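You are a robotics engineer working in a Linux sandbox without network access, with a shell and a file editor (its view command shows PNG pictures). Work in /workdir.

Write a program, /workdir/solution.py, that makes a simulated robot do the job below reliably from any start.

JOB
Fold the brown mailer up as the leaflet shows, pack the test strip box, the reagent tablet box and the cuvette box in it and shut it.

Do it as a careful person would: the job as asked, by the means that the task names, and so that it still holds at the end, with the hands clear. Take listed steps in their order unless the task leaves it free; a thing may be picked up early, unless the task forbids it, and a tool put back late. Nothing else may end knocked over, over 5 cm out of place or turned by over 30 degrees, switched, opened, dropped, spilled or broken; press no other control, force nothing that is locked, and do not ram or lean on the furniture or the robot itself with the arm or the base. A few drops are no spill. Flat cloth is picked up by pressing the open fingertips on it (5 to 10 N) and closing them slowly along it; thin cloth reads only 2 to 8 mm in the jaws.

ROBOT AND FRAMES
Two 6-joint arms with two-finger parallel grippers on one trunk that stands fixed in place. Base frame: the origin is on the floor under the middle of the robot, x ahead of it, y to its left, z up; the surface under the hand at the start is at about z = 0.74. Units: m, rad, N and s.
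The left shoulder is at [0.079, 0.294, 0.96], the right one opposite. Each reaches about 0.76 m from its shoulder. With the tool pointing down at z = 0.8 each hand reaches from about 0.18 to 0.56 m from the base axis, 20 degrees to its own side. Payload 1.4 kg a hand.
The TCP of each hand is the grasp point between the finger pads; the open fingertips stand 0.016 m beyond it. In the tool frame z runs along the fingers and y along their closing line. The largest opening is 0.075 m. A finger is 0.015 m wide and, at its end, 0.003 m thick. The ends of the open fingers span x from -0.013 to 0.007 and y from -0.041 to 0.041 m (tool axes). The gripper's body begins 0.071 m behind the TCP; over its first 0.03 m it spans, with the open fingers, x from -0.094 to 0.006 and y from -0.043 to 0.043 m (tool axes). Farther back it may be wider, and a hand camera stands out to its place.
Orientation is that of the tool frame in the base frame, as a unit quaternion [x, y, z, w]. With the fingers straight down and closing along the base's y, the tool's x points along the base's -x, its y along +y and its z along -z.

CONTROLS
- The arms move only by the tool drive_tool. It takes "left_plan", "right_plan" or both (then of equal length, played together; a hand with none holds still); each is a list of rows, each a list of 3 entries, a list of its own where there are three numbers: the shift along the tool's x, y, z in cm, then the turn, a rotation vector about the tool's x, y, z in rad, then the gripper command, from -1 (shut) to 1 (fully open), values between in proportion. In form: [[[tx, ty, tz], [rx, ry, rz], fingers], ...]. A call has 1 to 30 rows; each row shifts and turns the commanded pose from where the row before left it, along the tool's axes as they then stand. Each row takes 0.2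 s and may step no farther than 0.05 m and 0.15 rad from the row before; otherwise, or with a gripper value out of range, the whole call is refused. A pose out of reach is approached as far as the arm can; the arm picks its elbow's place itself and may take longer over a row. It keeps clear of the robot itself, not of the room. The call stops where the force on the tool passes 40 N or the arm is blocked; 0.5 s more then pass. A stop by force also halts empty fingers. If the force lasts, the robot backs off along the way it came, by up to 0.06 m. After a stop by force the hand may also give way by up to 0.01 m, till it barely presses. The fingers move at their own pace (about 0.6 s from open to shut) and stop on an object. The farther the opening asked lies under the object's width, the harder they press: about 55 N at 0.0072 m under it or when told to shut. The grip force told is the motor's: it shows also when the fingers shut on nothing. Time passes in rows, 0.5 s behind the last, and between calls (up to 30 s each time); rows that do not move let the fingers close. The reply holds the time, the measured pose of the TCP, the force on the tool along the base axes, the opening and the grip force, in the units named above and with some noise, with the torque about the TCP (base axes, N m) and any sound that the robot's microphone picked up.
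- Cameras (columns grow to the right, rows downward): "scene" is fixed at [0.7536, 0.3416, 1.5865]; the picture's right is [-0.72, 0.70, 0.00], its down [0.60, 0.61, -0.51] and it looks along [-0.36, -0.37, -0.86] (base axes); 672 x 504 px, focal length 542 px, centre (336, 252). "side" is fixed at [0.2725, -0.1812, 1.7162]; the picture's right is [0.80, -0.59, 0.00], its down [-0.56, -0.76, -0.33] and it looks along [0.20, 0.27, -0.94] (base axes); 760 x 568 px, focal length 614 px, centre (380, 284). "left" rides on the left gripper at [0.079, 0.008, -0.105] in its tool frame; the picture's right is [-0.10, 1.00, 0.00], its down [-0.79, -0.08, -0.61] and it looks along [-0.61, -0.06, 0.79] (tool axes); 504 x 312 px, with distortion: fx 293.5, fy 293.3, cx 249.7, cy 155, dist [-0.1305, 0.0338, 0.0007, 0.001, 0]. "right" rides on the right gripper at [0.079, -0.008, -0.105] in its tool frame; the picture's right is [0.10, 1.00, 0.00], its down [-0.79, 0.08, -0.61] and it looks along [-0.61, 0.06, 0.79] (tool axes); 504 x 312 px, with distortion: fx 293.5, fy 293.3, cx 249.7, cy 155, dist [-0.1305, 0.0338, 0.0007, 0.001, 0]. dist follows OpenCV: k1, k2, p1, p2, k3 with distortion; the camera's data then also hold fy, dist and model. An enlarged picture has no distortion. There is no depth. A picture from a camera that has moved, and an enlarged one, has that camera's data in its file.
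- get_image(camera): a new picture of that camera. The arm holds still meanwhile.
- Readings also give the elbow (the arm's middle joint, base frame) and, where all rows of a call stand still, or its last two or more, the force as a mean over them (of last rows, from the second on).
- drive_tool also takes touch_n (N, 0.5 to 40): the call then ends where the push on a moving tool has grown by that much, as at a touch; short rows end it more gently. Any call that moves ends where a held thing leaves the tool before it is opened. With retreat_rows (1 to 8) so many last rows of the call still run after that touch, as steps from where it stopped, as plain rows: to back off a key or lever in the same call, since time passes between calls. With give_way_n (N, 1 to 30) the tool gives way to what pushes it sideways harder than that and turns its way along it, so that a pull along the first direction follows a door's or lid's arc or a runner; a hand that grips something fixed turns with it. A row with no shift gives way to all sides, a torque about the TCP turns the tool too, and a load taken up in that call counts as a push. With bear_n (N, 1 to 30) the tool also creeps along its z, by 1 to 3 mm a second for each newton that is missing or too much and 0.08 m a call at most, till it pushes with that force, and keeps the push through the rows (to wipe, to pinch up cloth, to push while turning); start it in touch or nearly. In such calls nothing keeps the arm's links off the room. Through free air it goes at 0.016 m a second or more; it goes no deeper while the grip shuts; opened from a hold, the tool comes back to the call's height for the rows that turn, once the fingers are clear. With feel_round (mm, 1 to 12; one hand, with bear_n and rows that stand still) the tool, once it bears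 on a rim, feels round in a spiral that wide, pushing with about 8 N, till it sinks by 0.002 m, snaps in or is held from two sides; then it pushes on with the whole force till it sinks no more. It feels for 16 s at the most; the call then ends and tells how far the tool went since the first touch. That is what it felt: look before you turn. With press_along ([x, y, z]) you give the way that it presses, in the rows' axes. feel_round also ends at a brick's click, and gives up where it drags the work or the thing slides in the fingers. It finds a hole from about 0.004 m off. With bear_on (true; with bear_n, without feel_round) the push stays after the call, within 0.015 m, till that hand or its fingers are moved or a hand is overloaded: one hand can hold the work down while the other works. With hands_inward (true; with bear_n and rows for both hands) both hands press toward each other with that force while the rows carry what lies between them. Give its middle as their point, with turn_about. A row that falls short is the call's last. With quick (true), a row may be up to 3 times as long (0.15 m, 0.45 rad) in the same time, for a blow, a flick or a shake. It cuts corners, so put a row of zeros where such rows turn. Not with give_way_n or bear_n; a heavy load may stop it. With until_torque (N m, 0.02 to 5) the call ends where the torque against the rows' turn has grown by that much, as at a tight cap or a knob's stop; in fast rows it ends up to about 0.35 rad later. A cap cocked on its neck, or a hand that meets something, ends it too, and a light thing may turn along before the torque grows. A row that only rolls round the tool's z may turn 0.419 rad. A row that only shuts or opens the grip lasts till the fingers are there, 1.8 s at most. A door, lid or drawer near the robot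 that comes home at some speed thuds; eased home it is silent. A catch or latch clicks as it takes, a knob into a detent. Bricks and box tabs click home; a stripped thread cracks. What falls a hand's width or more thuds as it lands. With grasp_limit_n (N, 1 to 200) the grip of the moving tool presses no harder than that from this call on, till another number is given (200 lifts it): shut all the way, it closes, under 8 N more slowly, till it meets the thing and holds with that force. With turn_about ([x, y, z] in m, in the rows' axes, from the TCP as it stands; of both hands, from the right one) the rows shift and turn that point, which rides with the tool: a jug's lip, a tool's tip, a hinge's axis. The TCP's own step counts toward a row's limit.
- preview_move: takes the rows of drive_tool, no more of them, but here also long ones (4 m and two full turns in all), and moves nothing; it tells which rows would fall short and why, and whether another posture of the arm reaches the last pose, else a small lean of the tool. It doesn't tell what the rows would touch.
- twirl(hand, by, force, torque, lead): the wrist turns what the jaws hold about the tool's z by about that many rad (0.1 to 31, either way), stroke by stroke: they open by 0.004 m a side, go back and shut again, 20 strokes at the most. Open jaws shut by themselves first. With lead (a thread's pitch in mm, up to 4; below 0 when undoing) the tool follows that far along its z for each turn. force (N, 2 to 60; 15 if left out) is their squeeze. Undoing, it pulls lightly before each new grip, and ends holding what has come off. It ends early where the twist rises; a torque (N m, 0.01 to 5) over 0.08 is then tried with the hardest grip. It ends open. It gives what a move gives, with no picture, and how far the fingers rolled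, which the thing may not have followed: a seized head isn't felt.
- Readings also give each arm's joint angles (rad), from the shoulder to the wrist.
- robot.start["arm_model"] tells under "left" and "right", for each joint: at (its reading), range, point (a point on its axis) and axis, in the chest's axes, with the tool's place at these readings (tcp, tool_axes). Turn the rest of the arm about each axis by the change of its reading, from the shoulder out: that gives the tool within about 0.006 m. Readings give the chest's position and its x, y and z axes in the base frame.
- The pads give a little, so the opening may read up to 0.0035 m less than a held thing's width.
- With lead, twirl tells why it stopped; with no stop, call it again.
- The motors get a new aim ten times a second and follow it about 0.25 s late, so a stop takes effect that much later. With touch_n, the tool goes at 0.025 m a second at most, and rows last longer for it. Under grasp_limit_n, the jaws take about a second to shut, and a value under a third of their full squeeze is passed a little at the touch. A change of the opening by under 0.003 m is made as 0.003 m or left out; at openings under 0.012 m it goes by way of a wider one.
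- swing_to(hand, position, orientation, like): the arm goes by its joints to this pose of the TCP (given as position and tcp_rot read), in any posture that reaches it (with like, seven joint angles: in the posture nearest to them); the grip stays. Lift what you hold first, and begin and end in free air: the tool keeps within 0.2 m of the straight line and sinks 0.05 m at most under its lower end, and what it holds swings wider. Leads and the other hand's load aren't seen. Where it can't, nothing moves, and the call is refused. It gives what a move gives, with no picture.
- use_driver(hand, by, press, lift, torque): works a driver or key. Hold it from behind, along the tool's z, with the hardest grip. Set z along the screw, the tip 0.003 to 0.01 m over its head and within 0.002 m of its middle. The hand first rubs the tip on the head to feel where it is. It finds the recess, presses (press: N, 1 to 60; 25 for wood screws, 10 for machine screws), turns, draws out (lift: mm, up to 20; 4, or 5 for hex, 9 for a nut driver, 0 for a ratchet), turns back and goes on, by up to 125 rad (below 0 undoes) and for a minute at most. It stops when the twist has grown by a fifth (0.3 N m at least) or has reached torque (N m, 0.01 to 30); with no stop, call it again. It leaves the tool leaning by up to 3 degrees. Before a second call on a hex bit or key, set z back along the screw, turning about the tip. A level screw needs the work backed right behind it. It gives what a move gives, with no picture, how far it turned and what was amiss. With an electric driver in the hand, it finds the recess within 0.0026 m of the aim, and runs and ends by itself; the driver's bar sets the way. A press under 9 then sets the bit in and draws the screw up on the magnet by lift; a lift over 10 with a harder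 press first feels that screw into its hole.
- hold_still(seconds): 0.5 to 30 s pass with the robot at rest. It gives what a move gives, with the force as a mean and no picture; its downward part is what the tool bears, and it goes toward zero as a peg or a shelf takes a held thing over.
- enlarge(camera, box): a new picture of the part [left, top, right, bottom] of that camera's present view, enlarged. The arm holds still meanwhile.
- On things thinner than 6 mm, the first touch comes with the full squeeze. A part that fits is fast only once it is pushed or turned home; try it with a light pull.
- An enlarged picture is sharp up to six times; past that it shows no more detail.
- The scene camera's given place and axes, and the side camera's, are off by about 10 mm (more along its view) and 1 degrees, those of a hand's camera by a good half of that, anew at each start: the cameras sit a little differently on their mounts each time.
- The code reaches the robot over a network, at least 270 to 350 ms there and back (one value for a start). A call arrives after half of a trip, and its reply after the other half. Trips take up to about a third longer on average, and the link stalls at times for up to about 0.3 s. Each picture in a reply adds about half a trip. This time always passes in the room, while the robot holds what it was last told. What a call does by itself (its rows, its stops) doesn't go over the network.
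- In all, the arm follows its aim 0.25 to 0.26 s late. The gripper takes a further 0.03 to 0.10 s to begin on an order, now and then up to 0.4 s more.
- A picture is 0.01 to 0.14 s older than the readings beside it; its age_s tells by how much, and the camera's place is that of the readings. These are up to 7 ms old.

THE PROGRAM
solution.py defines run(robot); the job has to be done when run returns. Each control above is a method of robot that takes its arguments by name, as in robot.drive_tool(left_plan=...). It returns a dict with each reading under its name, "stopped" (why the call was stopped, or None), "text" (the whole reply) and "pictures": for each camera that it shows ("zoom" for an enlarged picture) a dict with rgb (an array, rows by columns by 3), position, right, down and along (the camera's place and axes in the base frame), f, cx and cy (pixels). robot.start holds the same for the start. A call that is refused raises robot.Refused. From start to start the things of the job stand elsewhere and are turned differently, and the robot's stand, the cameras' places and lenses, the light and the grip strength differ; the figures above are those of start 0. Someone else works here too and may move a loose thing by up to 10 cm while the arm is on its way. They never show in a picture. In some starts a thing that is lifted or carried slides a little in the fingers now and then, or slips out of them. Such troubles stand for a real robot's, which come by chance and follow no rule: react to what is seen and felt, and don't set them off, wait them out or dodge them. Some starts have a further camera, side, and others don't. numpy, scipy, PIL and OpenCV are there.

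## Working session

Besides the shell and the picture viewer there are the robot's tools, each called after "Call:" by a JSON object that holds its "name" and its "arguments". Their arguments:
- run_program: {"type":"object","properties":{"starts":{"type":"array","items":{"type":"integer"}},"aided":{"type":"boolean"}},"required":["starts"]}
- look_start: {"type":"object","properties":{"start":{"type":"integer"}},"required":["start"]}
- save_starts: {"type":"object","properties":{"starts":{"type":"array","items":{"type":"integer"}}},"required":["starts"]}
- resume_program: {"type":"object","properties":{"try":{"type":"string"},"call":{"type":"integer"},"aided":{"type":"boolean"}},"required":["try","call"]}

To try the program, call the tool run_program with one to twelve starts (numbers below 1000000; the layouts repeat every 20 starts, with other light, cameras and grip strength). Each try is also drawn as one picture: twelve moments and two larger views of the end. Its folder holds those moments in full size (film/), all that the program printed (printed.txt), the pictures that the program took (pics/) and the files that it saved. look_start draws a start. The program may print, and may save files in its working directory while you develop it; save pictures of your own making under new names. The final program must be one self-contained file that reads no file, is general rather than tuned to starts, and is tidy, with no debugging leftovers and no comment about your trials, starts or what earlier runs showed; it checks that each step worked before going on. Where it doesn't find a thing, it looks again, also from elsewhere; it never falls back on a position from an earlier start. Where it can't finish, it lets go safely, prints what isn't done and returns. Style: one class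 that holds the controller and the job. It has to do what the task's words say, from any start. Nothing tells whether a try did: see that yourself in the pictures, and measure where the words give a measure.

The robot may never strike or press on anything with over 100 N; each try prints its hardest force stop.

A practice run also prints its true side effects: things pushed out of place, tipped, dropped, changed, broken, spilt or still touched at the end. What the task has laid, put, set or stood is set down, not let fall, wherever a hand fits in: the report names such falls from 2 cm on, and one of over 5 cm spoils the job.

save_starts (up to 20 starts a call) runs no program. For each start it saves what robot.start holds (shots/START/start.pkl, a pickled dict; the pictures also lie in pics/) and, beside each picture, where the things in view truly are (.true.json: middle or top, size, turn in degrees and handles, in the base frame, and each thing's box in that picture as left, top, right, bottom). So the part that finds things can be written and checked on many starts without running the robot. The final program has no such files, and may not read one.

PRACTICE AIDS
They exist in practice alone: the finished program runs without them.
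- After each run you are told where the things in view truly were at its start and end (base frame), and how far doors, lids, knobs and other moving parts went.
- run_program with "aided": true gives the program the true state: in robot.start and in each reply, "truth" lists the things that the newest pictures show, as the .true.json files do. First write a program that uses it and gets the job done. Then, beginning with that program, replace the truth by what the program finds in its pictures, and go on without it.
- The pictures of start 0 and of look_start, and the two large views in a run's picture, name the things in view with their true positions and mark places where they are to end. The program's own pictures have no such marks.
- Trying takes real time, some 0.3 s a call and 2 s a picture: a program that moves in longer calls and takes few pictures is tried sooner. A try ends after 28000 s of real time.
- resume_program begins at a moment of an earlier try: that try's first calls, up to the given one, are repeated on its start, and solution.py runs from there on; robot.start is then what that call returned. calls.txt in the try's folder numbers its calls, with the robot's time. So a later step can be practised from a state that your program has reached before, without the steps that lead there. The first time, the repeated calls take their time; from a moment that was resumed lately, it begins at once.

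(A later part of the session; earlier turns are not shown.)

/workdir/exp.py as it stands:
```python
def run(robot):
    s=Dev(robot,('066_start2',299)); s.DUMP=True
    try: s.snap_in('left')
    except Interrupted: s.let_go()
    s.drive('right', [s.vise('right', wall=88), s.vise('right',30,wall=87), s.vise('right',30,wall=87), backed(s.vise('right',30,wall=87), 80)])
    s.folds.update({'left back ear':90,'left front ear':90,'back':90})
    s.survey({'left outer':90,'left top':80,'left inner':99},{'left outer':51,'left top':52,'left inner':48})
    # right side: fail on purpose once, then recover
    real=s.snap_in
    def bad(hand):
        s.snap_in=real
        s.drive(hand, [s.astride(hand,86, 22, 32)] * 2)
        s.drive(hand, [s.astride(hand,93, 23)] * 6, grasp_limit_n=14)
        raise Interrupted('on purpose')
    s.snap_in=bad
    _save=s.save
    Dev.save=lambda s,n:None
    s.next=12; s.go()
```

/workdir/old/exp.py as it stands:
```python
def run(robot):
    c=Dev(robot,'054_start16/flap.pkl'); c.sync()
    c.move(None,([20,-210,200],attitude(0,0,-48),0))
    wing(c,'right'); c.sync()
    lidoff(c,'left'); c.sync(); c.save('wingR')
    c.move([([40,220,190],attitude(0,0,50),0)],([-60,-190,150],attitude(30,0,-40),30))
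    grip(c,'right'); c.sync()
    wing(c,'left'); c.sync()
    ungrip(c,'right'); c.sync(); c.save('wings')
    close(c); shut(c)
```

```bash
cd /workdir && wc -l p*.py dev.py exp.py && cat p4_job.py
```

```text
  195 p1_geom.py
  327 p2_vision.py
  286 p3_ctrl.py
  556 p4_job.py
  108 dev.py
   18 exp.py
 1490 total

    def get_ready(self):
        """Finds the blank, calibrates both arms on it and measures the free table."""
        views = [self.view_of(name, picture) for name, picture in self.robot.start['pictures'].items()]
        for posture in OVERVIEW:
            score, self.place = find_blank(views + self.look_from([posture], place=BASE) + [self.look('scene')])
            if score > 0.3 and self.calibrate():
                self.free_depth = free_depth(self.look_from(OVERVIEW[:2], place=BASE), self.place)
                return
            views = []
        raise Trouble('the flat blank was not found')

    # ---- The small boxes

    def side_of(self, place):
        return 'left' if place[1] > 0 else 'right'

    def in_mailer_frame(self, place):
        return np.r_[(about(Z, -self.place[2]) @ (place - self.place))[:2], place[2] - self.place[2]]

    def rest(self):
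        self.move(**{hand: stance(hand, *WATCH[0]) for hand in HANDS}, place=self.viewpoint())

    def close_look(self, name, place):
        """The place of a box as seen from close above, or None if it is not about there."""
        hand = self.side_of(place)
        for lean, heading in itertools.product((0, -17, 15, -33, -45), (0, -45, 45, -90)):
            station = backed(self.box_grip(place, SIDE[hand] * heading, lean, OPEN), 115)
            if self.can_reach(hand, station):
                self.drive(hand, [station] * 2, place=BASE)
                found = [(score, seen) for score, seen in find_boxes(self.look(hand), name)
                         if score > 0.7 and np.linalg.norm((seen - place)[:2]) < 130]
                return max(found, key=lambda item: item[0])[1] if found else None
        return None

    def search(self):
        """For each box the likely places on the table, the likeliest first."""
        self.rest()
        views = self.look_from(SEARCH, place=BASE)
        self.rest()
        places = {}
        for name in BOXES:
            found = [(score, place) for view in views for score, place in find_boxes(view, name)
                     if score > 0.35 and (place[0] < self.free_depth - 15 or abs(place[1]) > 240)]
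            places[name] = [place for _, place in sorted(found, key=lambda item: -item[0])]
        return places

    def locate(self, name):
        """Looks for a box where it was last, then all over the table."""
        guesses = [self.boxes[name]] if name in self.boxes else []
        for _ in range(3):
            for guess in guesses[:4]:
                place = self.close_look(name, guess)
                if place is not None:
                    self.boxes[name] = place
                    return place
            found = self.search()
            self.boxes = {**{key: places[0] for key, places in found.items() if places}, **self.boxes}
            guesses = found[name]
        raise Trouble(f'the {name} was not found')

    def box_grip(self, place, heading, lean, opening=0, lift=0):
        """The station that holds a box across its width, with the wrist leaning along its length."""
        yaw = about(Z, heading)
        return np.array([*place[:2], 6 + lift]) + yaw @ U * lean / 4, yaw @ attitude(0, lean, 0), opening

    def grips(self, hand, place, leans):
        """The headings and leans at which a hand can take a box."""
        heading = (place[2] + 90) % 180 - 90
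        return [(turned, lean) for lean in leans for turned in (heading, heading - np.copysign(180, heading))
                if all(self.can_reach(hand, self.box_grip(place, turned, lean, lift=lift)) for lift in (0, 70))]

    def pick_up(self, hand, name, heading, lean):
        place, width = self.boxes[name], BOXES[name][1]
        self.drive(hand, [self.box_grip(place, heading, lean, width + 24, lift) for lift in (70, 25, 0)],
                   place=BASE, step=25)
        self.drive(hand, [self.box_grip(place, heading, lean)] * 6, place=BASE, grasp_limit_n=16)
        if abs(self.gap(hand) - width) > 5:
            raise Interrupted(f'the {name} was missed')

    def carry(self, hand, name, way, place):
        """Carries a box along these stations and sets it down at the last."""
        try:
            self.drive(hand, way, place=place, step=25)
        finally:
            self.boxes[name] = np.r_[self.pose(hand, BASE)[0][:2], 0]
        width = self.gap(hand)
        if width < BOXES[name][1] - 6:
            raise Interrupted(f'the {name} slipped out')
        loose = (*way[-1][:2], width + 6)
        self.drive(hand, [loose] * 3 + [shifted(loose, 25 * Z), shifted(loose, [-5, 0, 90])], place=place,
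                   step=25, grasp_limit_n=200)

    def slide_nearer(self, name):
        """Slides a box that cannot be gripped where it lies toward the middle of the hand's reach."""
        place = self.boxes[name]
        hand, top = self.side_of(place), np.r_[place[:2], BOXES[name][2] - 1]
        way = np.r_[430 - place[0], SIDE[hand] * 330 - place[1], 0]
        way *= min(1, 100 / np.linalg.norm(way))
        for lean in (0, -20, 15, -35, 28, -50):
            tool = attitude(-SIDE[hand] * 90, lean, 0)
            if all(self.can_reach(hand, (tip, tool)) for tip in (top, top + 45 * Z, top + way)):
                self.drive(hand, [(top + z * Z, tool, 0) for z in (45, 6, 1)], place=BASE, step=25)
                self.drive(hand, [(tip, tool, 0, -6 * Z) for tip in (top, top + way, top + way)]
                           + [(top + way + z * Z, tool, 0) for z in (3, 45)], place=BASE, step=12)
                self.boxes[name] = place + way
                return
        raise Trouble(f'the {name} is out of reach')

    def park(self, name):
        """Moves a box to a free spot at the side of the table, with its length along x."""
        place = self.boxes[name]
        hand = self.side_of(place)
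        others = [other[:2] for key, other in self.boxes.items() if key != name]
        spots = [np.array([x, SIDE[hand] * PARKED, 0]) for x in (380, 490, 430, 350, 460, 520, 335, 550)]
        plans = ((grip, spot) for grip in self.grips(hand, place, (0, -17, -33, 15)) for spot in spots
                 if all(np.linalg.norm(spot[:2] - other) > 92 for other in others)
                 and (0, grip[1]) in self.grips(hand, spot, grip[1:]))
        grip, spot = next(plans, (None, None))
        if not grip:
            return self.slide_nearer(name)
        self.pick_up(hand, name, *grip)
        self.carry(hand, name, [self.box_grip(place, *grip, lift=30), self.box_grip(spot, 0, grip[1], lift=30),
                                self.box_grip(spot, 0, grip[1], lift=6), self.box_grip(spot, 0, grip[1])], BASE)

    def clear_work_area(self):
        """Makes sure that no box lies where the blank or the hands will pass."""
        for name in BOXES:
            for _ in range(5):
                if abs(self.locate(name)[1]) > PARKED - 35:
                    break
                try:
                    self.park(name)
                except Interrupted:
                    self.let_go()
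            else:
                raise Trouble(f'the {name} could not be moved aside')
        self.rest()

    def put_in(self, name, slot):
        place = self.locate(name)
        hand = self.side_of(place)
        grip = next(iter(self.grips(hand, place, [-33])), None)
        if not grip:
            return self.park(name)
        self.pick_up(hand, name, *grip)
        rot, tilt = frame_of(self.place)[0], about(U, slot / 6)

        def over(v, lift, tilted=np.eye(3)):
            tip, tool, _ = self.box_grip((4, v), 0, -33, lift=lift)
            return rot @ tip + [*self.place[:2], 0], rot @ tilted @ tool, 0

        beside = SIDE[hand] * 200
        self.carry(hand, name, [self.box_grip(place, *grip, lift=30), over(beside, 30), over(beside * 0.8, 88),
                                *(over(slot, lift + abs(slot) / 18, tilt) for lift in (85, 30, 12, CARD))], BASE)

    def is_packed(self, name):
        u, v, _ = self.in_mailer_frame(self.boxes[name])
        return abs(u) < 60 and abs(v) < 130 and max(share_inside(view, name, self.place) for view in self.views) > 0.35

    # ---- The front and back walls

    def drag(self, goal, u, v):
        """Slides the mailer to goal under the fingertips, which press on it at u and at v on each side."""
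        count = int(max(np.linalg.norm((goal - self.place)[:2]) / 10, abs(goal[2] - self.place[2]) / 4)) + 2
        ways, ends = {}, {}
        for hand, k in SIDE.items():
            path = [about(Z, place[2]) @ [u, k * v, 2] + [place[0], place[1], 0]
                    for place in np.linspace(self.place, goal, count)]
            tool = about(Z, (self.place[2] + goal[2]) / 2) @ attitude(k * 60, -6, k * 10)
            push = 12 * (0.35 * (path[-1] - path[0]) / (np.linalg.norm(path[-1] - path[0]) + 1) - Z)
            ways[hand] = ([(path[0] + z * Z, tool, 0) for z in (60, 6, 1)] + [(path[0], tool, 0, -12 * Z)]
                          + [(tip, tool, 0, push) for tip in path])
            ends[hand] = ways[hand][-1]
        self.move(**ways, place=BASE)
        short = {hand: (ends[hand][0] - self.pose(hand, BASE)[0]) * [1, 1, 0] for hand in HANDS}
        self.move(**{hand: [(tip + 1.5 * short[hand], tool, 0, push)] * 2 + [(tip, tool, 0, -12 * Z)]
                     + [(tip + z * Z, tool, 0) for z in (2, 50)] for hand, (tip, tool, _, push) in ends.items()},
                  place=BASE)
        self.place = goal

    def bring_to(self, least, most):
        """Sets the mailer straight in front of the robot, with its middle between these x."""
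        def there():
            return least < self.place[0] < most and abs(self.place[1]) < 15 and abs(self.place[2]) < 4

        spot = (80, 120) if self.folds['back'] < 5 else (-10, 135)
        self.attempt(partial(self.drag, np.array([max(most - 8, (least + most) / 2), 0, 0]), *spot), there, tries=4)

    def prise(self, wall):
        """Lifts a flat wall a little: one finger holds its crease down, the other takes its edge up."""
        outward = U if wall == 'back' else -U

        def lever(angle, span=56, press=32, share=0.0, opening=0):
            rot, shift = panel_frames({wall: angle})[wall]
            tool = rot @ turn(np.cross(Z, outward) * 3 / span) @ attitude(-90)
            across, force = closing_line(tool, rot @ outward), -press * Z
            edge = rot @ ((115.5 if opening else 112.5) * outward + 104 * V) + shift
            return (edge - 1.2 * Z - across * span / 2, tool, opening,
                    np.r_[force, np.cross(across * span * (share - 0.5), force)])

        down, up = self.holder(-15, -70, attitude(0, 0, -30), 12)
        ready = lever(0, 64, 0, opening=64)
        self.move([shifted(ready, 40 * Z), shifted(ready, 12 * Z)], down[0])
        self.move(right=down)
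        self.drive('left', [shifted(ready, 4 * Z), shifted(ready, 1.5 * Z), lever(0, 64, share=0.35, opening=64)], step=5)
        self.drive('left', [lever(0, 57, share=0.25)] * 6, grasp_limit_n=17)
        for angle in (5, 10, 15, 20, 26, 32, 38, 38, 38, 26, 15):
            if self.gap('left') < 48:
                raise Interrupted(f'the {wall} wall slipped from the finger')
            self.drive('left', lever(angle), spin=4)
        loose = lever(15, 62, 0, opening=self.gap('left') + 7)
        self.drive('left', [(*lever(15)[:2], loose[2], -20 * Z)] * 2 + [loose, backed(loose, 50)], grasp_limit_n=200)
        self.move(right=up)

    def holder(self, u, v, tool, press, pull=0):
        """The stations that bring shut fingertips down to hold the card, and those that lift them."""
        on = (np.array([u, v, 2.0]), tool, 0)
        return ([backed(on, 50), shifted(on, 6 * Z), shifted(on, Z), (*on, -press / 2 * Z), (*on, [pull, 0, -press])],
                [shifted(on, 2 * Z), shifted(on, 10 * Z), backed(on, 50)])

    def lift_back(self):
        """Takes the lid's left wing between the open fingers and swings the back wall half up."""
        def fork(angle, push=0, out=0):
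            tool, rot = about(-V, 15 + angle / 4) @ attitude(0, 0, 60), about(-V, angle)
            edge = [54, 138.5 + out, CARD / 2] + rot @ [131, 0, -CARD / 2]
            return (edge + 16 * tool[:, 2] - 6 * tool[:, 0] + 15 * closing_line(tool, Z), tool, 30,
                    push * rot @ [0, -0.4, 1])

        down, up = self.holder(-5, -30, attitude(90, -20, -30), 20)
        start = self.folds['back'] - 2.5
        self.move(stance('left', (140, 190, 90), (-45, 0, 30), 30), down[0])
        self.move(fork(start, out=35), down)
        self.move(fork(start), step=15)
        self.move([fork(angle, 2.2) for angle in np.linspace(start + 9, 110, 10)], step=20)
        self.wait(4)
        self.move([fork(angle) for angle in (95, 80, 65, 55)] + [fork(55, out=60)], step=20)
        self.move(right=up)
        self.folds['floor'] = 0

    def overfold_front(self):
        """Pushes the front wall so far over that it springs back to upright."""
        def stick(angle, push=0, off=0, over=10):
            tool = attitude(np.interp(angle, [90, 140], [90, 125]), -18, -25)
            radius, over = np.interp(angle, [90, 115], [60, 50]), np.interp(angle, [90, 120], [over, 0])
            tip = [-54, -28, CARD / 2] + about(V, angle) @ [-radius, 0, -CARD / 2]
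            return tip + over * tool[:, 2] - (4 + off) * U, tool, 0, push * about(V, max(angle, 45)) @ Z

        down, up = self.holder(30, -26, attitude(-90, 8, 30), 26, -3)
        start = self.folds['front']
        self.move(down[0], shifted(stick(start, off=8), 50 * Z))
        self.move(down, stick(start, off=8))
        self.move(right=[stick(start, 3)] * 3, step=8)
        self.move(right=[stick(angle, 7.5) for angle in (20, 30, 45, 60, 72) if angle > start], step=8)
        for push in (7.5, 9.5, 11.5):  # the finger may go deeper only once the wall is steep
            if self.pose('right')[0][0] < -82:
                self.move(right=[stick(72, push, over=9)] * 2)
        self.move(right=[stick(angle, 6 if angle < 125 else 7.5, over=18)
                         for angle in (78, 90, 105, 120, 130, 140, 146, 150, 150)], step=8)
        self.wait(6)
        self.move(right=[stick(angle) for angle in (130, 110, 90)] + [stick(75, off=5), backed(stick(75, off=5), 60)],
                  step=15)
        self.move(up)

    def overfold_back(self):
        """Draws the back wall and the lid so far over that they spring back to upright."""
        def stick(angle, radius, lean_u, lean_v, over=0, push=0, off=0):
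            tool, rot = attitude(-90, lean_u, lean_v), about(-V, angle)
            return ([54, -20, CARD / 2] + rot @ [radius, 0, -CARD / 2] + over * tool[:, 2]
                    + (4 + off) * closing_line(tool, U), tool, 0, push * rot[:, 2])

        down, up = self.holder(0, -150, attitude(0, 0, -30), 20)
        start = self.folds['back']
        self.move(stance('left', (60, 120, 250), (-90, -35, 40), 0), stance('right', (-20, 190, 100), (0, 0, 30), 0))
< truncated lines 282-285 >
...25, 25, 1.4), stick(112, 195, 0, 20, 0, 1.5), stick(125, 140, 0, 20, 0, 2.1),
                   stick(135, 85, 0, 20, 0, 3.5)], step=15)
        self.move([stick(angle, 70, 0, 20, 0, 7) for angle in (143, 147, 147)], step=5)
        self.wait(6)
        self.move([stick(135, 85, 0, 20), stick(125, 140, 0, 20), stick(110, 195, 0, 20), stick(95, 220, -20, 30, 20),
                   stick(80, 220, -30, 35, 15), stick(80, 220, -30, 35, -25)], step=25)
        self.move(stance('left', (40, 170, 260), (-45, -10, 30)), up)

    def raise_wall(self, wall, span, action, least, outcome, tries=3):
        """Sets the mailer within this span of x and works on a wall till it stands at least so steep."""
        def lift():
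            self.bring_to(*span)
            action()
        self.attempt(lift, lambda: self.folds[wall] > least, outcome, tries=tries)

    # ---- The ears and the side walls

    def vise(self, hand, opening=0, press=0, wall=None, tilt=0):
        """The station of a hand that pinches the front wall; tilt raises the mailer's far side so much."""
        k = SIDE[hand]
        bend = about(V, (self.folds['front'] if wall is None else wall) - 90)
        tip = [-54, k * 58, CARD / 2] + bend @ (32 * Z)
        pivot = k * (98 if self.folds[hand + ' outer'] > 45 else 228) * V
        roll = about(U, -k * np.degrees(tilt / (abs(pivot[1]) + 228)))
        return roll @ (tip - pivot) + pivot, roll @ bend @ attitude(-k * 90, 0, k * 36), opening, -press * Z

    @contextlib.contextmanager
    def front_wall_held(self, hand):
        wide = self.vise(hand, 36)
        self.drive(hand, [backed(wide, 70), backed(wide, 35), wide])
        self.drive(hand, [self.vise(hand)] * 4)
        if not self.pinches_card(hand):
            raise Interrupted('the front wall was missed')
        self.drive(hand, [self.vise(hand, wall=88, press=press) for press in (5, 14)])
        self.folds['front'] = 88
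        yield
        loose = self.vise(hand, 30, wall=87)
        self.drive(hand, [self.vise(hand, wall=88), loose, loose, backed(loose, 80)])

    @contextlib.contextmanager
    def lid_held(self, hand, wall=90, press=0):
        """Pinches the lid from the side, over its wing, and holds it in line with the back wall."""
        def jaws(opening, angle=wall, press=0):
            bend = about(V, 90 - angle)
            tip, tool = stance(hand, (0, 72, 117), (-90, 0, 70))[:2]
            return [54, 0, CARD / 2] + bend @ tip, bend @ tool, opening, -press * Z

        found = self.folds['back'] + self.folds['lid'] / 2
        wide = jaws(40, found)
        self.drive(hand, [shifted(backed(wide, 110), [-40, 0, 20]), backed(wide, 100), backed(wide, 40), wide])
        self.drive(hand, [jaws(0, found)] * 4)
        if not self.pinches_card(hand):
            raise Interrupted('the lid was missed')
        self.drive(hand, jaws(0, press=press))
        self.folds['lid'] = 0
        yield
        self.drive(hand, [jaws(0)] + [jaws(24)] * 3 + [backed(jaws(24), 100)])

    def fold_ear(self, hand, wall):
        name = f'{hand} {wall} ear'
        u, angles = (88, (80, -30, 33)) if wall == 'back' else (-88, (72, 2, 30))
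        tool = stance(hand, 0, angles)[1]

        def stick(angle, off=5, push=0):
            tip, inward = on_panel(name, [u, SIDE[hand] * 133, -off], {**self.folds, name: angle})
            return tip, tool, 0, push * inward

        start = min(self.folds[name], 40)
        behind = stick(start, 26)
        self.drive(hand, [backed(behind, 90), backed(behind, 40), behind])
        self.drive(hand, [stick(angle, push=2.8) for angle in np.linspace(start, 142, 12)], step=12)
        self.wait(5)
        self.drive(hand, [stick(angle) for angle in (120, 100, 80, 62)] + [backed(stick(62), 90)], step=20)

    def fold_in(self, hand, wall):
        """Folds an ear in while the other hand keeps the ear's wall from giving way."""
        def fold():
            with self.lid_held(other, 87, 4) if wall == 'back' else self.front_wall_held(other):
                self.fold_ear(hand, wall)

        name, other = f'{hand} {wall} ear', OTHER[hand]
        self.attempt(fold, lambda: self.folds[name] >= 55, {name: 86})

    def nudge_back_wall(self, hand):
        """Pushes the back wall upright from behind, so that its ear lies low."""
        def stick(u, v, z, push=0):
            return stance(hand, (u, v, z), (0, 0, 58), 0, -push * U)

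        self.drive(hand, [stick(60, 200, 90), stick(92, 150, 50), stick(92, 80, 38)])
        self.drive(hand, [stick(66, 80, 40, 2), stick(60, 80, 40, 5), stick(60, 80, 40, 5)], step=10)
        self.drive(hand, [stick(80, 80, 40), stick(80, 170, 60)])

    def astride(self, hand, v, z, opening=0, press=0, lean=0):
        return stance(hand, (-6, v, z), (0, -28, lean), opening, -press * Z)

    def roll_over(self, hand):
        """Stands a side wall up and rolls its inner wall over the ears, ending astride of both."""
        k, other, way = SIDE[hand], OTHER[hand], []
        for v, z, lean_u, lean_v, opening, push_v, push_z in SIDE_ROLL:
            tool = about(U, -k * lean_v) @ attitude(0, lean_u, 0)
            way.append(([-6, k * v, z] + k * tool[:, 1] * opening / 2, tool, opening, [0, k * push_v, push_z]))
        if not self.side_is_up(other):
            self.nudge_back_wall(hand)
        if self.folds[hand + ' outer'] < 15:
            self.move(**{hand: [shifted(way[0], [0, k * 45, 62]), shifted(way[0], [0, k * 45, 2])],
                         other: [self.vise(other, wall=90), self.vise(other, wall=92, tilt=40)]})
        else:
            self.drive(hand, [shifted(way[0], [0, k * 45, 62]), shifted(way[0], [0, k * 45, 2])])
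        self.drive(hand, way[0])
        self.drive(other, [self.vise(other, wall=90), self.vise(other, wall=91, press=15)], step=5)
        self.drive(hand, way[1:6], step=15)
        for part in (way[6:8], way[8:10], way[10:12], way[12:]):
            self.drive(hand, part, step=10)

    def snap_in(self, hand):
        """Squeezes the inner wall against the outer one, then draws it down till its tabs click home."""
        astride = partial(self.astride, hand)
        self.drive(hand, [astride(86, 22, 32)] * 2)
        for squeeze, lean in ((18, 0), (22, 3), (26, 6), (31, 8), (37, 10), (45, 10)):
            self.drive(hand, [astride(93, 23, lean=lean)] * 6, grasp_limit_n=squeeze)
            if self.gap(hand) < 11:
                break
        else:
            raise Interrupted('the inner wall would not go in')
        for z, press in ((22, 10), (20, 16), (17, 20), (14, 22), (11, 22)):
            if self.clicks < 2:
                self.drive(hand, [astride(94, z, 0, press)] * 2)
        self.drive(hand, [astride(94, self.pose(hand)[0][2] + 2)] * 2)
        self.drive(hand, [astride(94, 14, 20)] * 2, grasp_limit_n=200)
        self.drive(hand, backed(astride(95, 10, 22), 100))

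    def side_is_up(self, hand):
        return self.folds[hand + ' outer'] > 75 and self.folds[hand + ' inner'] > 60

    def fold_side(self, hand):
        def fold():
            with self.front_wall_held(OTHER[hand]):
                self.survey(hands=[hand])
                if self.side_is_up(hand):
                    self.drive(hand, [backed(self.astride(hand, 90, 22, 36), distance) for distance in (90, 0)])
                else:
                    self.clicks = 0
                    self.roll_over(hand)
                self.snap_in(hand)
            self.folds.update({f'{hand} back ear': 90, f'{hand} front ear': 90, 'back': 90})

        self.clicks = 0
        creases = [f'{hand} {part}' for part in ('outer', 'top', 'inner')]
        self.attempt(fold, lambda: self.side_is_up(hand) and self.clicks > 0,
                     *(dict(zip(creases, angles)) for angles in ((90, 80, 99), (51, 52, 48))))

    # ---- The lid

    def fold_flap(self, hand):
        def stick(angle, off=5, push=0):
            tip, inward = on_panel('flap', [263, 0, -off], {**self.folds, 'flap': angle})
            lean = np.interp(angle, [0, 90, 130], [-5, -20, -35])
            return tip - 5 * U, stance(hand, 0, (-90, lean, 45))[1], 0, push * inward

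        start = np.clip(self.folds['flap'] - 10, 0, 30)
        behind = stick(start, 25)
        self.drive(hand, [shifted(behind, [-30, SIDE[hand] * 120, 30]), backed(behind, 45), behind])
        self.sweep(hand, partial(stick, push=5.5), start, 110, self.rider(OTHER[hand], [54, 0, 167]))
        self.wait(5)
        self.drive(hand, [stick(angle) for angle in (97, 80, 63, 47)] + [backed(stick(47), 90)], step=20)
        self.drive(hand, stance(hand, (20, 210, 200), (0, 0, 48)))

    def fold_wing(self, hand, top):
        name = hand + ' wing'

        def stick(angle, off=5, push=0):
            tip, inward = on_panel(name, [163, SIDE[hand] * 124, -off], {**self.folds, name: angle})
            lean = np.interp(angle, [0, 60, 150], [10, 0, -14])
            return tip, stance(hand, 0, (78, lean, 50))[1], 0, push * inward

        start = min(self.folds[name], 40)
        behind, drift = stick(start, 22), self.rider(OTHER[hand], [54, SIDE[hand] * 87, 110])
        self.drive(hand, [backed(behind, 110), backed(behind, 45), behind])
        self.drive(hand, [stick(angle, push=4.5) for angle in np.linspace(start, top - 25, 11)], step=12)
        self.sweep(hand, partial(stick, push=4), top - 25, top, drift)
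        self.wait(5)
        self.drive(hand, [stick(angle) for angle in (120, 100, 80, 62)] + [backed(stick(62), 90)], step=20)

    def fold_flap_and_right_wing(self):
        with self.lid_held('left'):
            if self.folds['flap'] < 45:
                self.fold_flap('right')
                self.survey({'flap': 64}, hands=['right'])
            if self.folds['right wing'] < 60:
                self.fold_wing('right', 155)

    def fold_left_wing(self):
        with self.front_wall_held('right'):
            self.survey(hands=['left'])
            self.fold_wing('left', 160)

    def shut(self):
        """Brings the lid down in the open fingers, tucks the flap in and presses the lid home."""
        def cradle(lid, flap, along, lean, push_u=0, push_z=0, slack=0):
            folds, tool = {'back': 90, 'lid': lid, 'flap': flap}, attitude(90, lean, -25)
            across, on_flap = closing_line(tool, U), on_panel('flap', [220 + along, 15, 0], folds)[0]
            corner, inward = on_panel('lid', [220, 0, 0], folds)
            opening = (corner - on_flap) @ inward / (across @ inward) + slack
            return on_flap + across * opening / 2 + 2.5 * Z, tool, opening, [push_u, 0, push_z]

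        def presser(lid, opening):
            tool, tip = attitude(90, -25, -25), on_panel('lid', [200, 15, -1], {'back': 90, 'lid': lid})[0]
            return tip - closing_line(tool, U) * opening / 2 + 2.5 * Z, tool, opening, -6 * Z

        def backstop(u=63, v=28, z=42, push=0):
            return stance('left', (u, v, z), (0, 0, 58), 0, -push * U)

        first = cradle(0, 100, 22, -4, 0, -7, 5)
        self.move([backstop(70, 230, 90), backstop(95, 150, 50), backstop(85), backstop()],
                  [([-40, -110, 230], *first[1:3]), shifted(first, [0, -10, 40]), shifted(first, 22 * Z)])
        self.move(right=first, step=5)
        for lid, push_u, push_z in ((5, -1.5, -8), (12, -1.5, -7), (20, -1, -5.5), (30, -0.8, -4), (40, -0.5, -3.5),
                                    (48, 0, -3)):
            self.move(right=cradle(lid, max(101 - lid, 74), 22, -4, push_u, push_z), step=5)
        for tuck in ((50, 80, 26, -12, 1, -3.5), (52, 92, 30, -20, 2.5, -4), (53, 104, 32, -25, 4, -4.5),
                     (54, 113, 32, -25, 4.7, -4.8), (60, 113, 30, -25, 4.7, -4.8), (66, 112, 24, -25, 5, -5)):
            self.move([backstop(push=max(tuck[4] - 1.5, 0))] * 2, [cradle(*tuck)] * 2, step=4)
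        for lid, opening in ((68, 42), (72, 52), (78, 56), (84, 56), (88, 56), (90, 56), (91, 56)):
            self.move(right=[presser(lid, opening)] * 2, step=4)
        self.wait(6)
        last = presser(91, 56)
        self.move([backstop(90, 60, 45), backstop(90, 220, 100)],
                  [shifted(last, 8 * Z), shifted(last, [-30, -120, 100])], step=15)
        self.wait(3)
        self.folds.update({'left wing': 90, 'right wing': 90})

    # ---- The job

    def steps(self):
        """The job's steps in their order, each with what it does."""
        def prise_back():
            most = min(362, self.free_depth - 292)
            self.raise_wall('back', (most - 30, most), partial(self.prise, 'back'), 8, {'back': 14, 'floor': 13}, 5)

        def until(action, least, outcome):
            return partial(self.attempt, action, lambda: all(self.folds[name] > least[name] for name in least), outcome)

        yield 'find the mailer', self.get_ready
        yield 'make room for folding', self.clear_work_area
        yield 'prise the back wall up', prise_back
        yield 'lift the back wall', until(self.lift_back, {'back': 38}, {'back': 51, 'left wing': 10})
        yield 'prise the front wall up', partial(self.raise_wall, 'front', (338, 366), partial(self.prise, 'front'),
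                                                 8, {'front': 14}, 5)
        yield 'fold the front wall', partial(self.raise_wall, 'front', (386, 402), self.overfold_front, 75,
                                             {'front': 88, 'left front ear': -12, 'right front ear': -12})
        yield 'fold the back wall', until(self.overfold_back, {'back': 74},
                                          {'back': 87, 'front': 72, 'left back ear': -12, 'right back ear': -12})
        for wall in ('front', 'back'):
            for hand in HANDS:
                yield f'fold the {hand} {wall} ear in', partial(self.fold_in, hand, wall)
        for hand in HANDS:
            yield f'roll the {hand} wall', partial(self.fold_side, hand)
        for name, slot in zip(BOXES, (53, 0, -53)):
            yield f'pack the {name}', partial(self.attempt, partial(self.put_in, name, slot),
                                              partial(self.is_packed, name), tries=5)
        yield 'fold the flap and the right wing', until(self.fold_flap_and_right_wing, {'flap': 45, 'right wing': 60},
                                                        {'flap': 64, 'right wing': 88})
        yield 'fold the left wing', until(self.fold_left_wing, {'left wing': 60}, {'left wing': 88})
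        yield 'shut the lid', until(self.shut, {'lid': 82}, {'lid': 90, 'flap': 90})

    def do_job(self):
        steps = list(self.steps())
        for number, (text, step) in enumerate(steps):
            try:
                step()
            except (Trouble, self.robot.Refused) as trouble:
                self.let_go()
                print(f'Could not {text}: {trouble}. Not done:', ', '.join(text for text, _ in steps[number:]))
                return
        print('The mailer is folded, packed and shut.')


def run(robot):
    MailerPacker(robot).do_job()
```

```bash
cd /workdir && cat p1_geom.py
```

```text
"""Folds a roll-end mailer from its flat blank, packs three small boxes in it and shuts it.

Lengths are in mm and angles in degrees. The mailer's own frame has its origin on the table under
the middle of the floor panel, u toward the lid, v to the left and z up.
"""
import contextlib
import itertools
from functools import partial

import cv2
import numpy as np
from scipy.optimize import least_squares
from scipy.spatial.transform import Rotation

HANDS = ('left', 'right')
SIDE = {'left': 1, 'right': -1}
TABLE = 740.0
CARD = 3.0
TIP = 16.0
OPEN = 75.0
JOINTS = [0, 1, 3, 4, 5, 6]
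U, V, Z = np.eye(3)
OTHER = {'left': 'right', 'right': 'left'}
BOXES = {'test strip box': (70, 42, 17), 'reagent tablet box': (66, 40, 18), 'cuvette box': (56, 44, 17)}
BASE = np.zeros(3)  # the place of the robot's own frame
PARKED = 430.0  # boxes wait this far to the side, clear of the folding
ROBOT_FRONT = 172.0  # the hands stay ahead of this x, clear of the robot's frame

# An arm's errors: joint offsets, turn and shift of its mount, turn and shift of its camera (rad, mm).
USUAL_ERRORS = np.r_[0, 0.018, 0, 0, 0, 0, 0, -0.0165, 0, 0, 0, -2.5, np.zeros(6)]
ERROR_SPREAD = np.r_[0.015, 0.008, 0.006, 0.06, 0.06, 0.05, 0.006, 0.006, 0.004, 18, 12, 3, [0.008] * 3, [4] * 3]
WRIST_SAG = (7e-5, 6e-5)  # rad per mm that the hand's weight hangs off the two wrist joints
JOINT_STIFFNESS = np.array([300, 400, 250, 17, 15, 11]) * 1000.0  # N mm per rad
FINGER_ENDS = np.array([[5.1, 39.8, 15.5], [5.1, -39.8, 15.5]])  # as the hand's camera sees them
HAND_CORNERS = np.array([(x, k * y, z) for k in (1, -1) for x, y, z in (
    (-94, 55, -58), (100, 20, -116), (100, 20, -150), (-44, 60, -200))], float)  # from the fingertips

# Postures of the left hand for taking pictures: the fingertips' place, then heading and leans.
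CALIBRATION = [((-40, 130, 160), (0, 0, 0)), ((0, 170, 70), (0, 0, 25)), ((110, 130, 60), (0, -20, 15)),
               ((30, 170, 80), (-90, 0, 0)), ((0, 125, 100), (45, 0, 10)), ((-50, 125, 70), (-20, -12, 0))]
OVERVIEW = [((300, 200, 230), (0, 0, 10)), ((400, 130, 200), (0, -15, 10)), ((300, 350, 230), (-60, 0, 10))]
SEARCH = [((385, 250, 210), (-90, -10, 0)), ((385, 380, 210), (-90, -10, 0)), ((370, 500, 210), (-70, -10, -12)),
          ((400, 400, 200), (0, -15, 0))]
WATCH = [((-30, 160, 170), (0, -10, 20)), ((10, 170, 170), (-90, -10, 10)), ((-40, 190, 110), (-45, 0, 15))]

# The way of the finger that rolls a side wall: v, z, the leans, the opening and the push along v and z.
SIDE_ROLL = [(205, 9, -10, 56, 0, 0, 0), (198, 30, -12, 56, 0, -0.5, 1.5), (183, 56, -16, 56, 0, -1, 1.5),
             (160, 82, -20, 56, 30, -1.5, 1), (132, 98, -24, 56, 58, -2, 0.5), (104, 103, -28, 56, 60, -2.5, 0),
             (84, 102, -28, 56, 60, -5, -1), (68, 97, -28, 54, 60, -4.5, -3), (54, 80, -28, 35, 56, -2, -5),
             (50, 62, -28, 18, 54, 0, -6), (50, 45, -28, 5, 52, 2, -6), (54, 28, -28, 0, 48, 3, -5),
             (56, 20, -28, 0, 46, 3, -3)]


def blank_panels():
    """Name -> (parent, point on the crease, crease axis, outline) for every panel of the blank.

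    The floor's own crease stands for the whole mailer rocking on the foot of its back wall.
    """
    def both(half):
        return half + [(u, -v) for u, v in half[::-1]]

    panels = {
        'floor': (None, (54, 0), V, both([(-54, 98), (54, 98)])),
        'front': ('floor', (-54, 0), V, both([(-54, 95), (-114.5, 95)])),
        'back': ('floor', (54, 0), -V, both([(54, 95), (115, 95)])),
        'lid': ('back', (115, 0), -V, both([(115, 87), (220, 87)])),
        'flap': ('lid', (220, 0), -V, both([(220, 82), (253, 82), (263, 79), (271, 71), (273.7, 61)]))}
    ear = [(57, 95), (57.3, 140.5), (61, 144), (97.5, 144), (112.5, 120), (112.5, 95)]
    for hand, k in SIDE.items():
        for name, parent, crease, outline in (
                ('front ear', 'front', 95, [(-u, v) for u, v in ear]),
                ('back ear', 'back', 95, ear),
                ('outer', 'floor', 98.3, [(-55, 98.3), (-55, 159.4), (55, 159.4), (55, 98.3)]),
                ('top', hand + ' outer', 159.4, [(-51.5, 159.4), (-51.5, 166), (51.5, 166), (51.5, 159.4)]),
                ('inner', hand + ' top', 166, [(-51.5, 166), (-47.7, 224.5), (47.7, 224.5), (51.5, 166)]),
                ('front tab', hand + ' inner', 224.5, [(-38.5, 224.5), (-36.5, 228), (-20.5, 228), (-18, 224.5)]),
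                ('back tab', hand + ' inner', 224.5, [(38.5, 224.5), (36.5, 228), (20.5, 228), (18, 224.5)]),
                ('wing', 'lid', 87, [(117.5, 87), (121, 102), (129, 114), (143, 127), (162, 138.5),
                                     (195, 138.5), (212, 87)])):
            panels[f'{hand} {name}'] = (parent, (0, k * crease), k * U, [(u, k * v) for u, v in outline])
    return panels


PANELS = blank_panels()


def turn(vector):
    """The rotation matrix of a rotation vector in rad."""
    return cv2.Rodrigues(np.asarray(vector, float))[0]


def turn_vector(matrix):
    return Rotation.from_matrix(matrix).as_rotvec()


def about(axis, degrees):
    return turn(np.asarray(axis, float) * np.radians(degrees))


def cos_sin(degrees):
    return np.cos(np.radians(degrees)), np.sin(np.radians(degrees))


def attitude(heading, lean_u=0, lean_v=0):
    """A tool orientation: the fingers flare toward heading, and the wrist leans toward u and v."""
    return about(V, lean_u) @ about(U, -lean_v) @ about(Z, heading) @ np.diag([-1.0, 1.0, -1.0])


def stance(hand, tip, angles, opening=None, push=None):
    """A station as given for the left hand, and its mirror image for the right one."""
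    mirror = np.array([1, SIDE[hand], 1])
    return (mirror * tip, attitude(*np.multiply(angles, [SIDE[hand], 1, SIDE[hand]])), opening,
            None if push is None else mirror * push)


def shifted(station, shift):
    return (station[0] + shift, *station[1:3])


def backed(station, distance):
    return shifted(station, -distance * station[1][:, 2])


def closing_line(tool, toward):
    """The direction from the middle of the jaws to the finger that lies toward this side."""
    return tool[:, 1] * np.sign(tool[:, 1] @ toward)


def frame_of(place):
    """Rotation and origin of a thing that lies on the table at (x, y, yaw)."""
    return about(Z, place[2]), np.array([place[0], place[1], TABLE])


def panel_frames(folds):
    """Rotation and shift of each panel in the mailer's frame, given the angles of the creases."""
    frames = {}
    for name, (parent, point, axis, _) in PANELS.items():
        rot, shift = frames.get(parent, (np.eye(3), np.zeros(3)))
        if folds.get(name):
            bend, pivot = about(axis, folds[name]), np.array([*point, CARD / 2])
            rot, shift = rot @ bend, shift + rot @ (pivot - bend @ pivot)
        frames[name] = rot, shift
    return frames


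def on_panel(name, point, folds):
    """Where a point of the flat blank is with these folds, and which way its panel's inside faces."""
    rot, shift = panel_frames(folds)[name]
    return rot @ point + shift, rot[:, 2]


def chain(arm, joints):
    """TCP, tool axes, joint points and joint axes of the nominal arm at these joint angles."""
    rot, shift, points, axes = np.eye(3), np.zeros(3), [], []
    for point, axis, angle in zip(arm['points'], arm['axes'], joints - arm['at']):
        points.append(rot @ point + shift)
        axes.append(rot @ axis)
        step = turn(axis * angle)
        rot, shift = rot @ step, shift + rot @ (point - step @ point)
    return rot @ arm['tcp'] + shift, rot @ arm['tool'], np.array(points), np.array(axes)


def true_chain(arm, joints, errors):
    """Like chain, with the arm's errors: six joint offsets, then the turn and shift of its mount."""
    tcp, tool, points, axes = chain(arm, joints)
    hand = tcp + tool @ [-35, 0, -85]
    sag = np.zeros(6)
    for j in (3, 4):
        sag[j] = WRIST_SAG[j - 3] * np.cross(hand - points[j], -Z) @ axes[j]
    tcp, tool, points, axes = chain(arm, joints + errors[:6] + sag)
    rot, foot = turn(errors[6:9]), arm['points'][0]
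    shift = foot - rot @ foot + errors[9:12]
    return rot @ tcp + shift, rot @ tool, points @ rot.T + shift, axes @ rot.T


def solve_joints(forward, tcp, tool, joints):
    """The joint angles near the given ones at which forward() gives this pose, and the miss in mm."""
    for _ in range(40):
        at, rot, points, axes = forward(joints)
        miss = np.r_[tcp - at, 200 * turn_vector(tool @ rot.T)]
        if np.linalg.norm(miss) < 0.02:
            break
        slope = np.r_[np.cross(axes, at - points).T, 200 * axes.T]
        step = np.linalg.solve(slope.T @ slope + 10 * np.eye(6), slope.T @ miss)
        joints = joints + step * min(1, 0.4 / np.abs(step).max())
    return joints, np.linalg.norm(miss)


def nominal_arm(model, chest):
    axes = np.array(model['axis'])[JOINTS]
    return {'at': np.array(model['at'])[JOINTS], 'range': np.array(model['range'])[JOINTS],
            'axes': axes / np.linalg.norm(axes, axis=1, keepdims=True),
            'points': (np.array(model['point'])[JOINTS] + chest) * 1000,
            'tcp': (np.array(model['tcp']) + chest) * 1000,
            'tool': Rotation.from_matrix(np.array(model['tool_axes']).T).as_matrix()}
```

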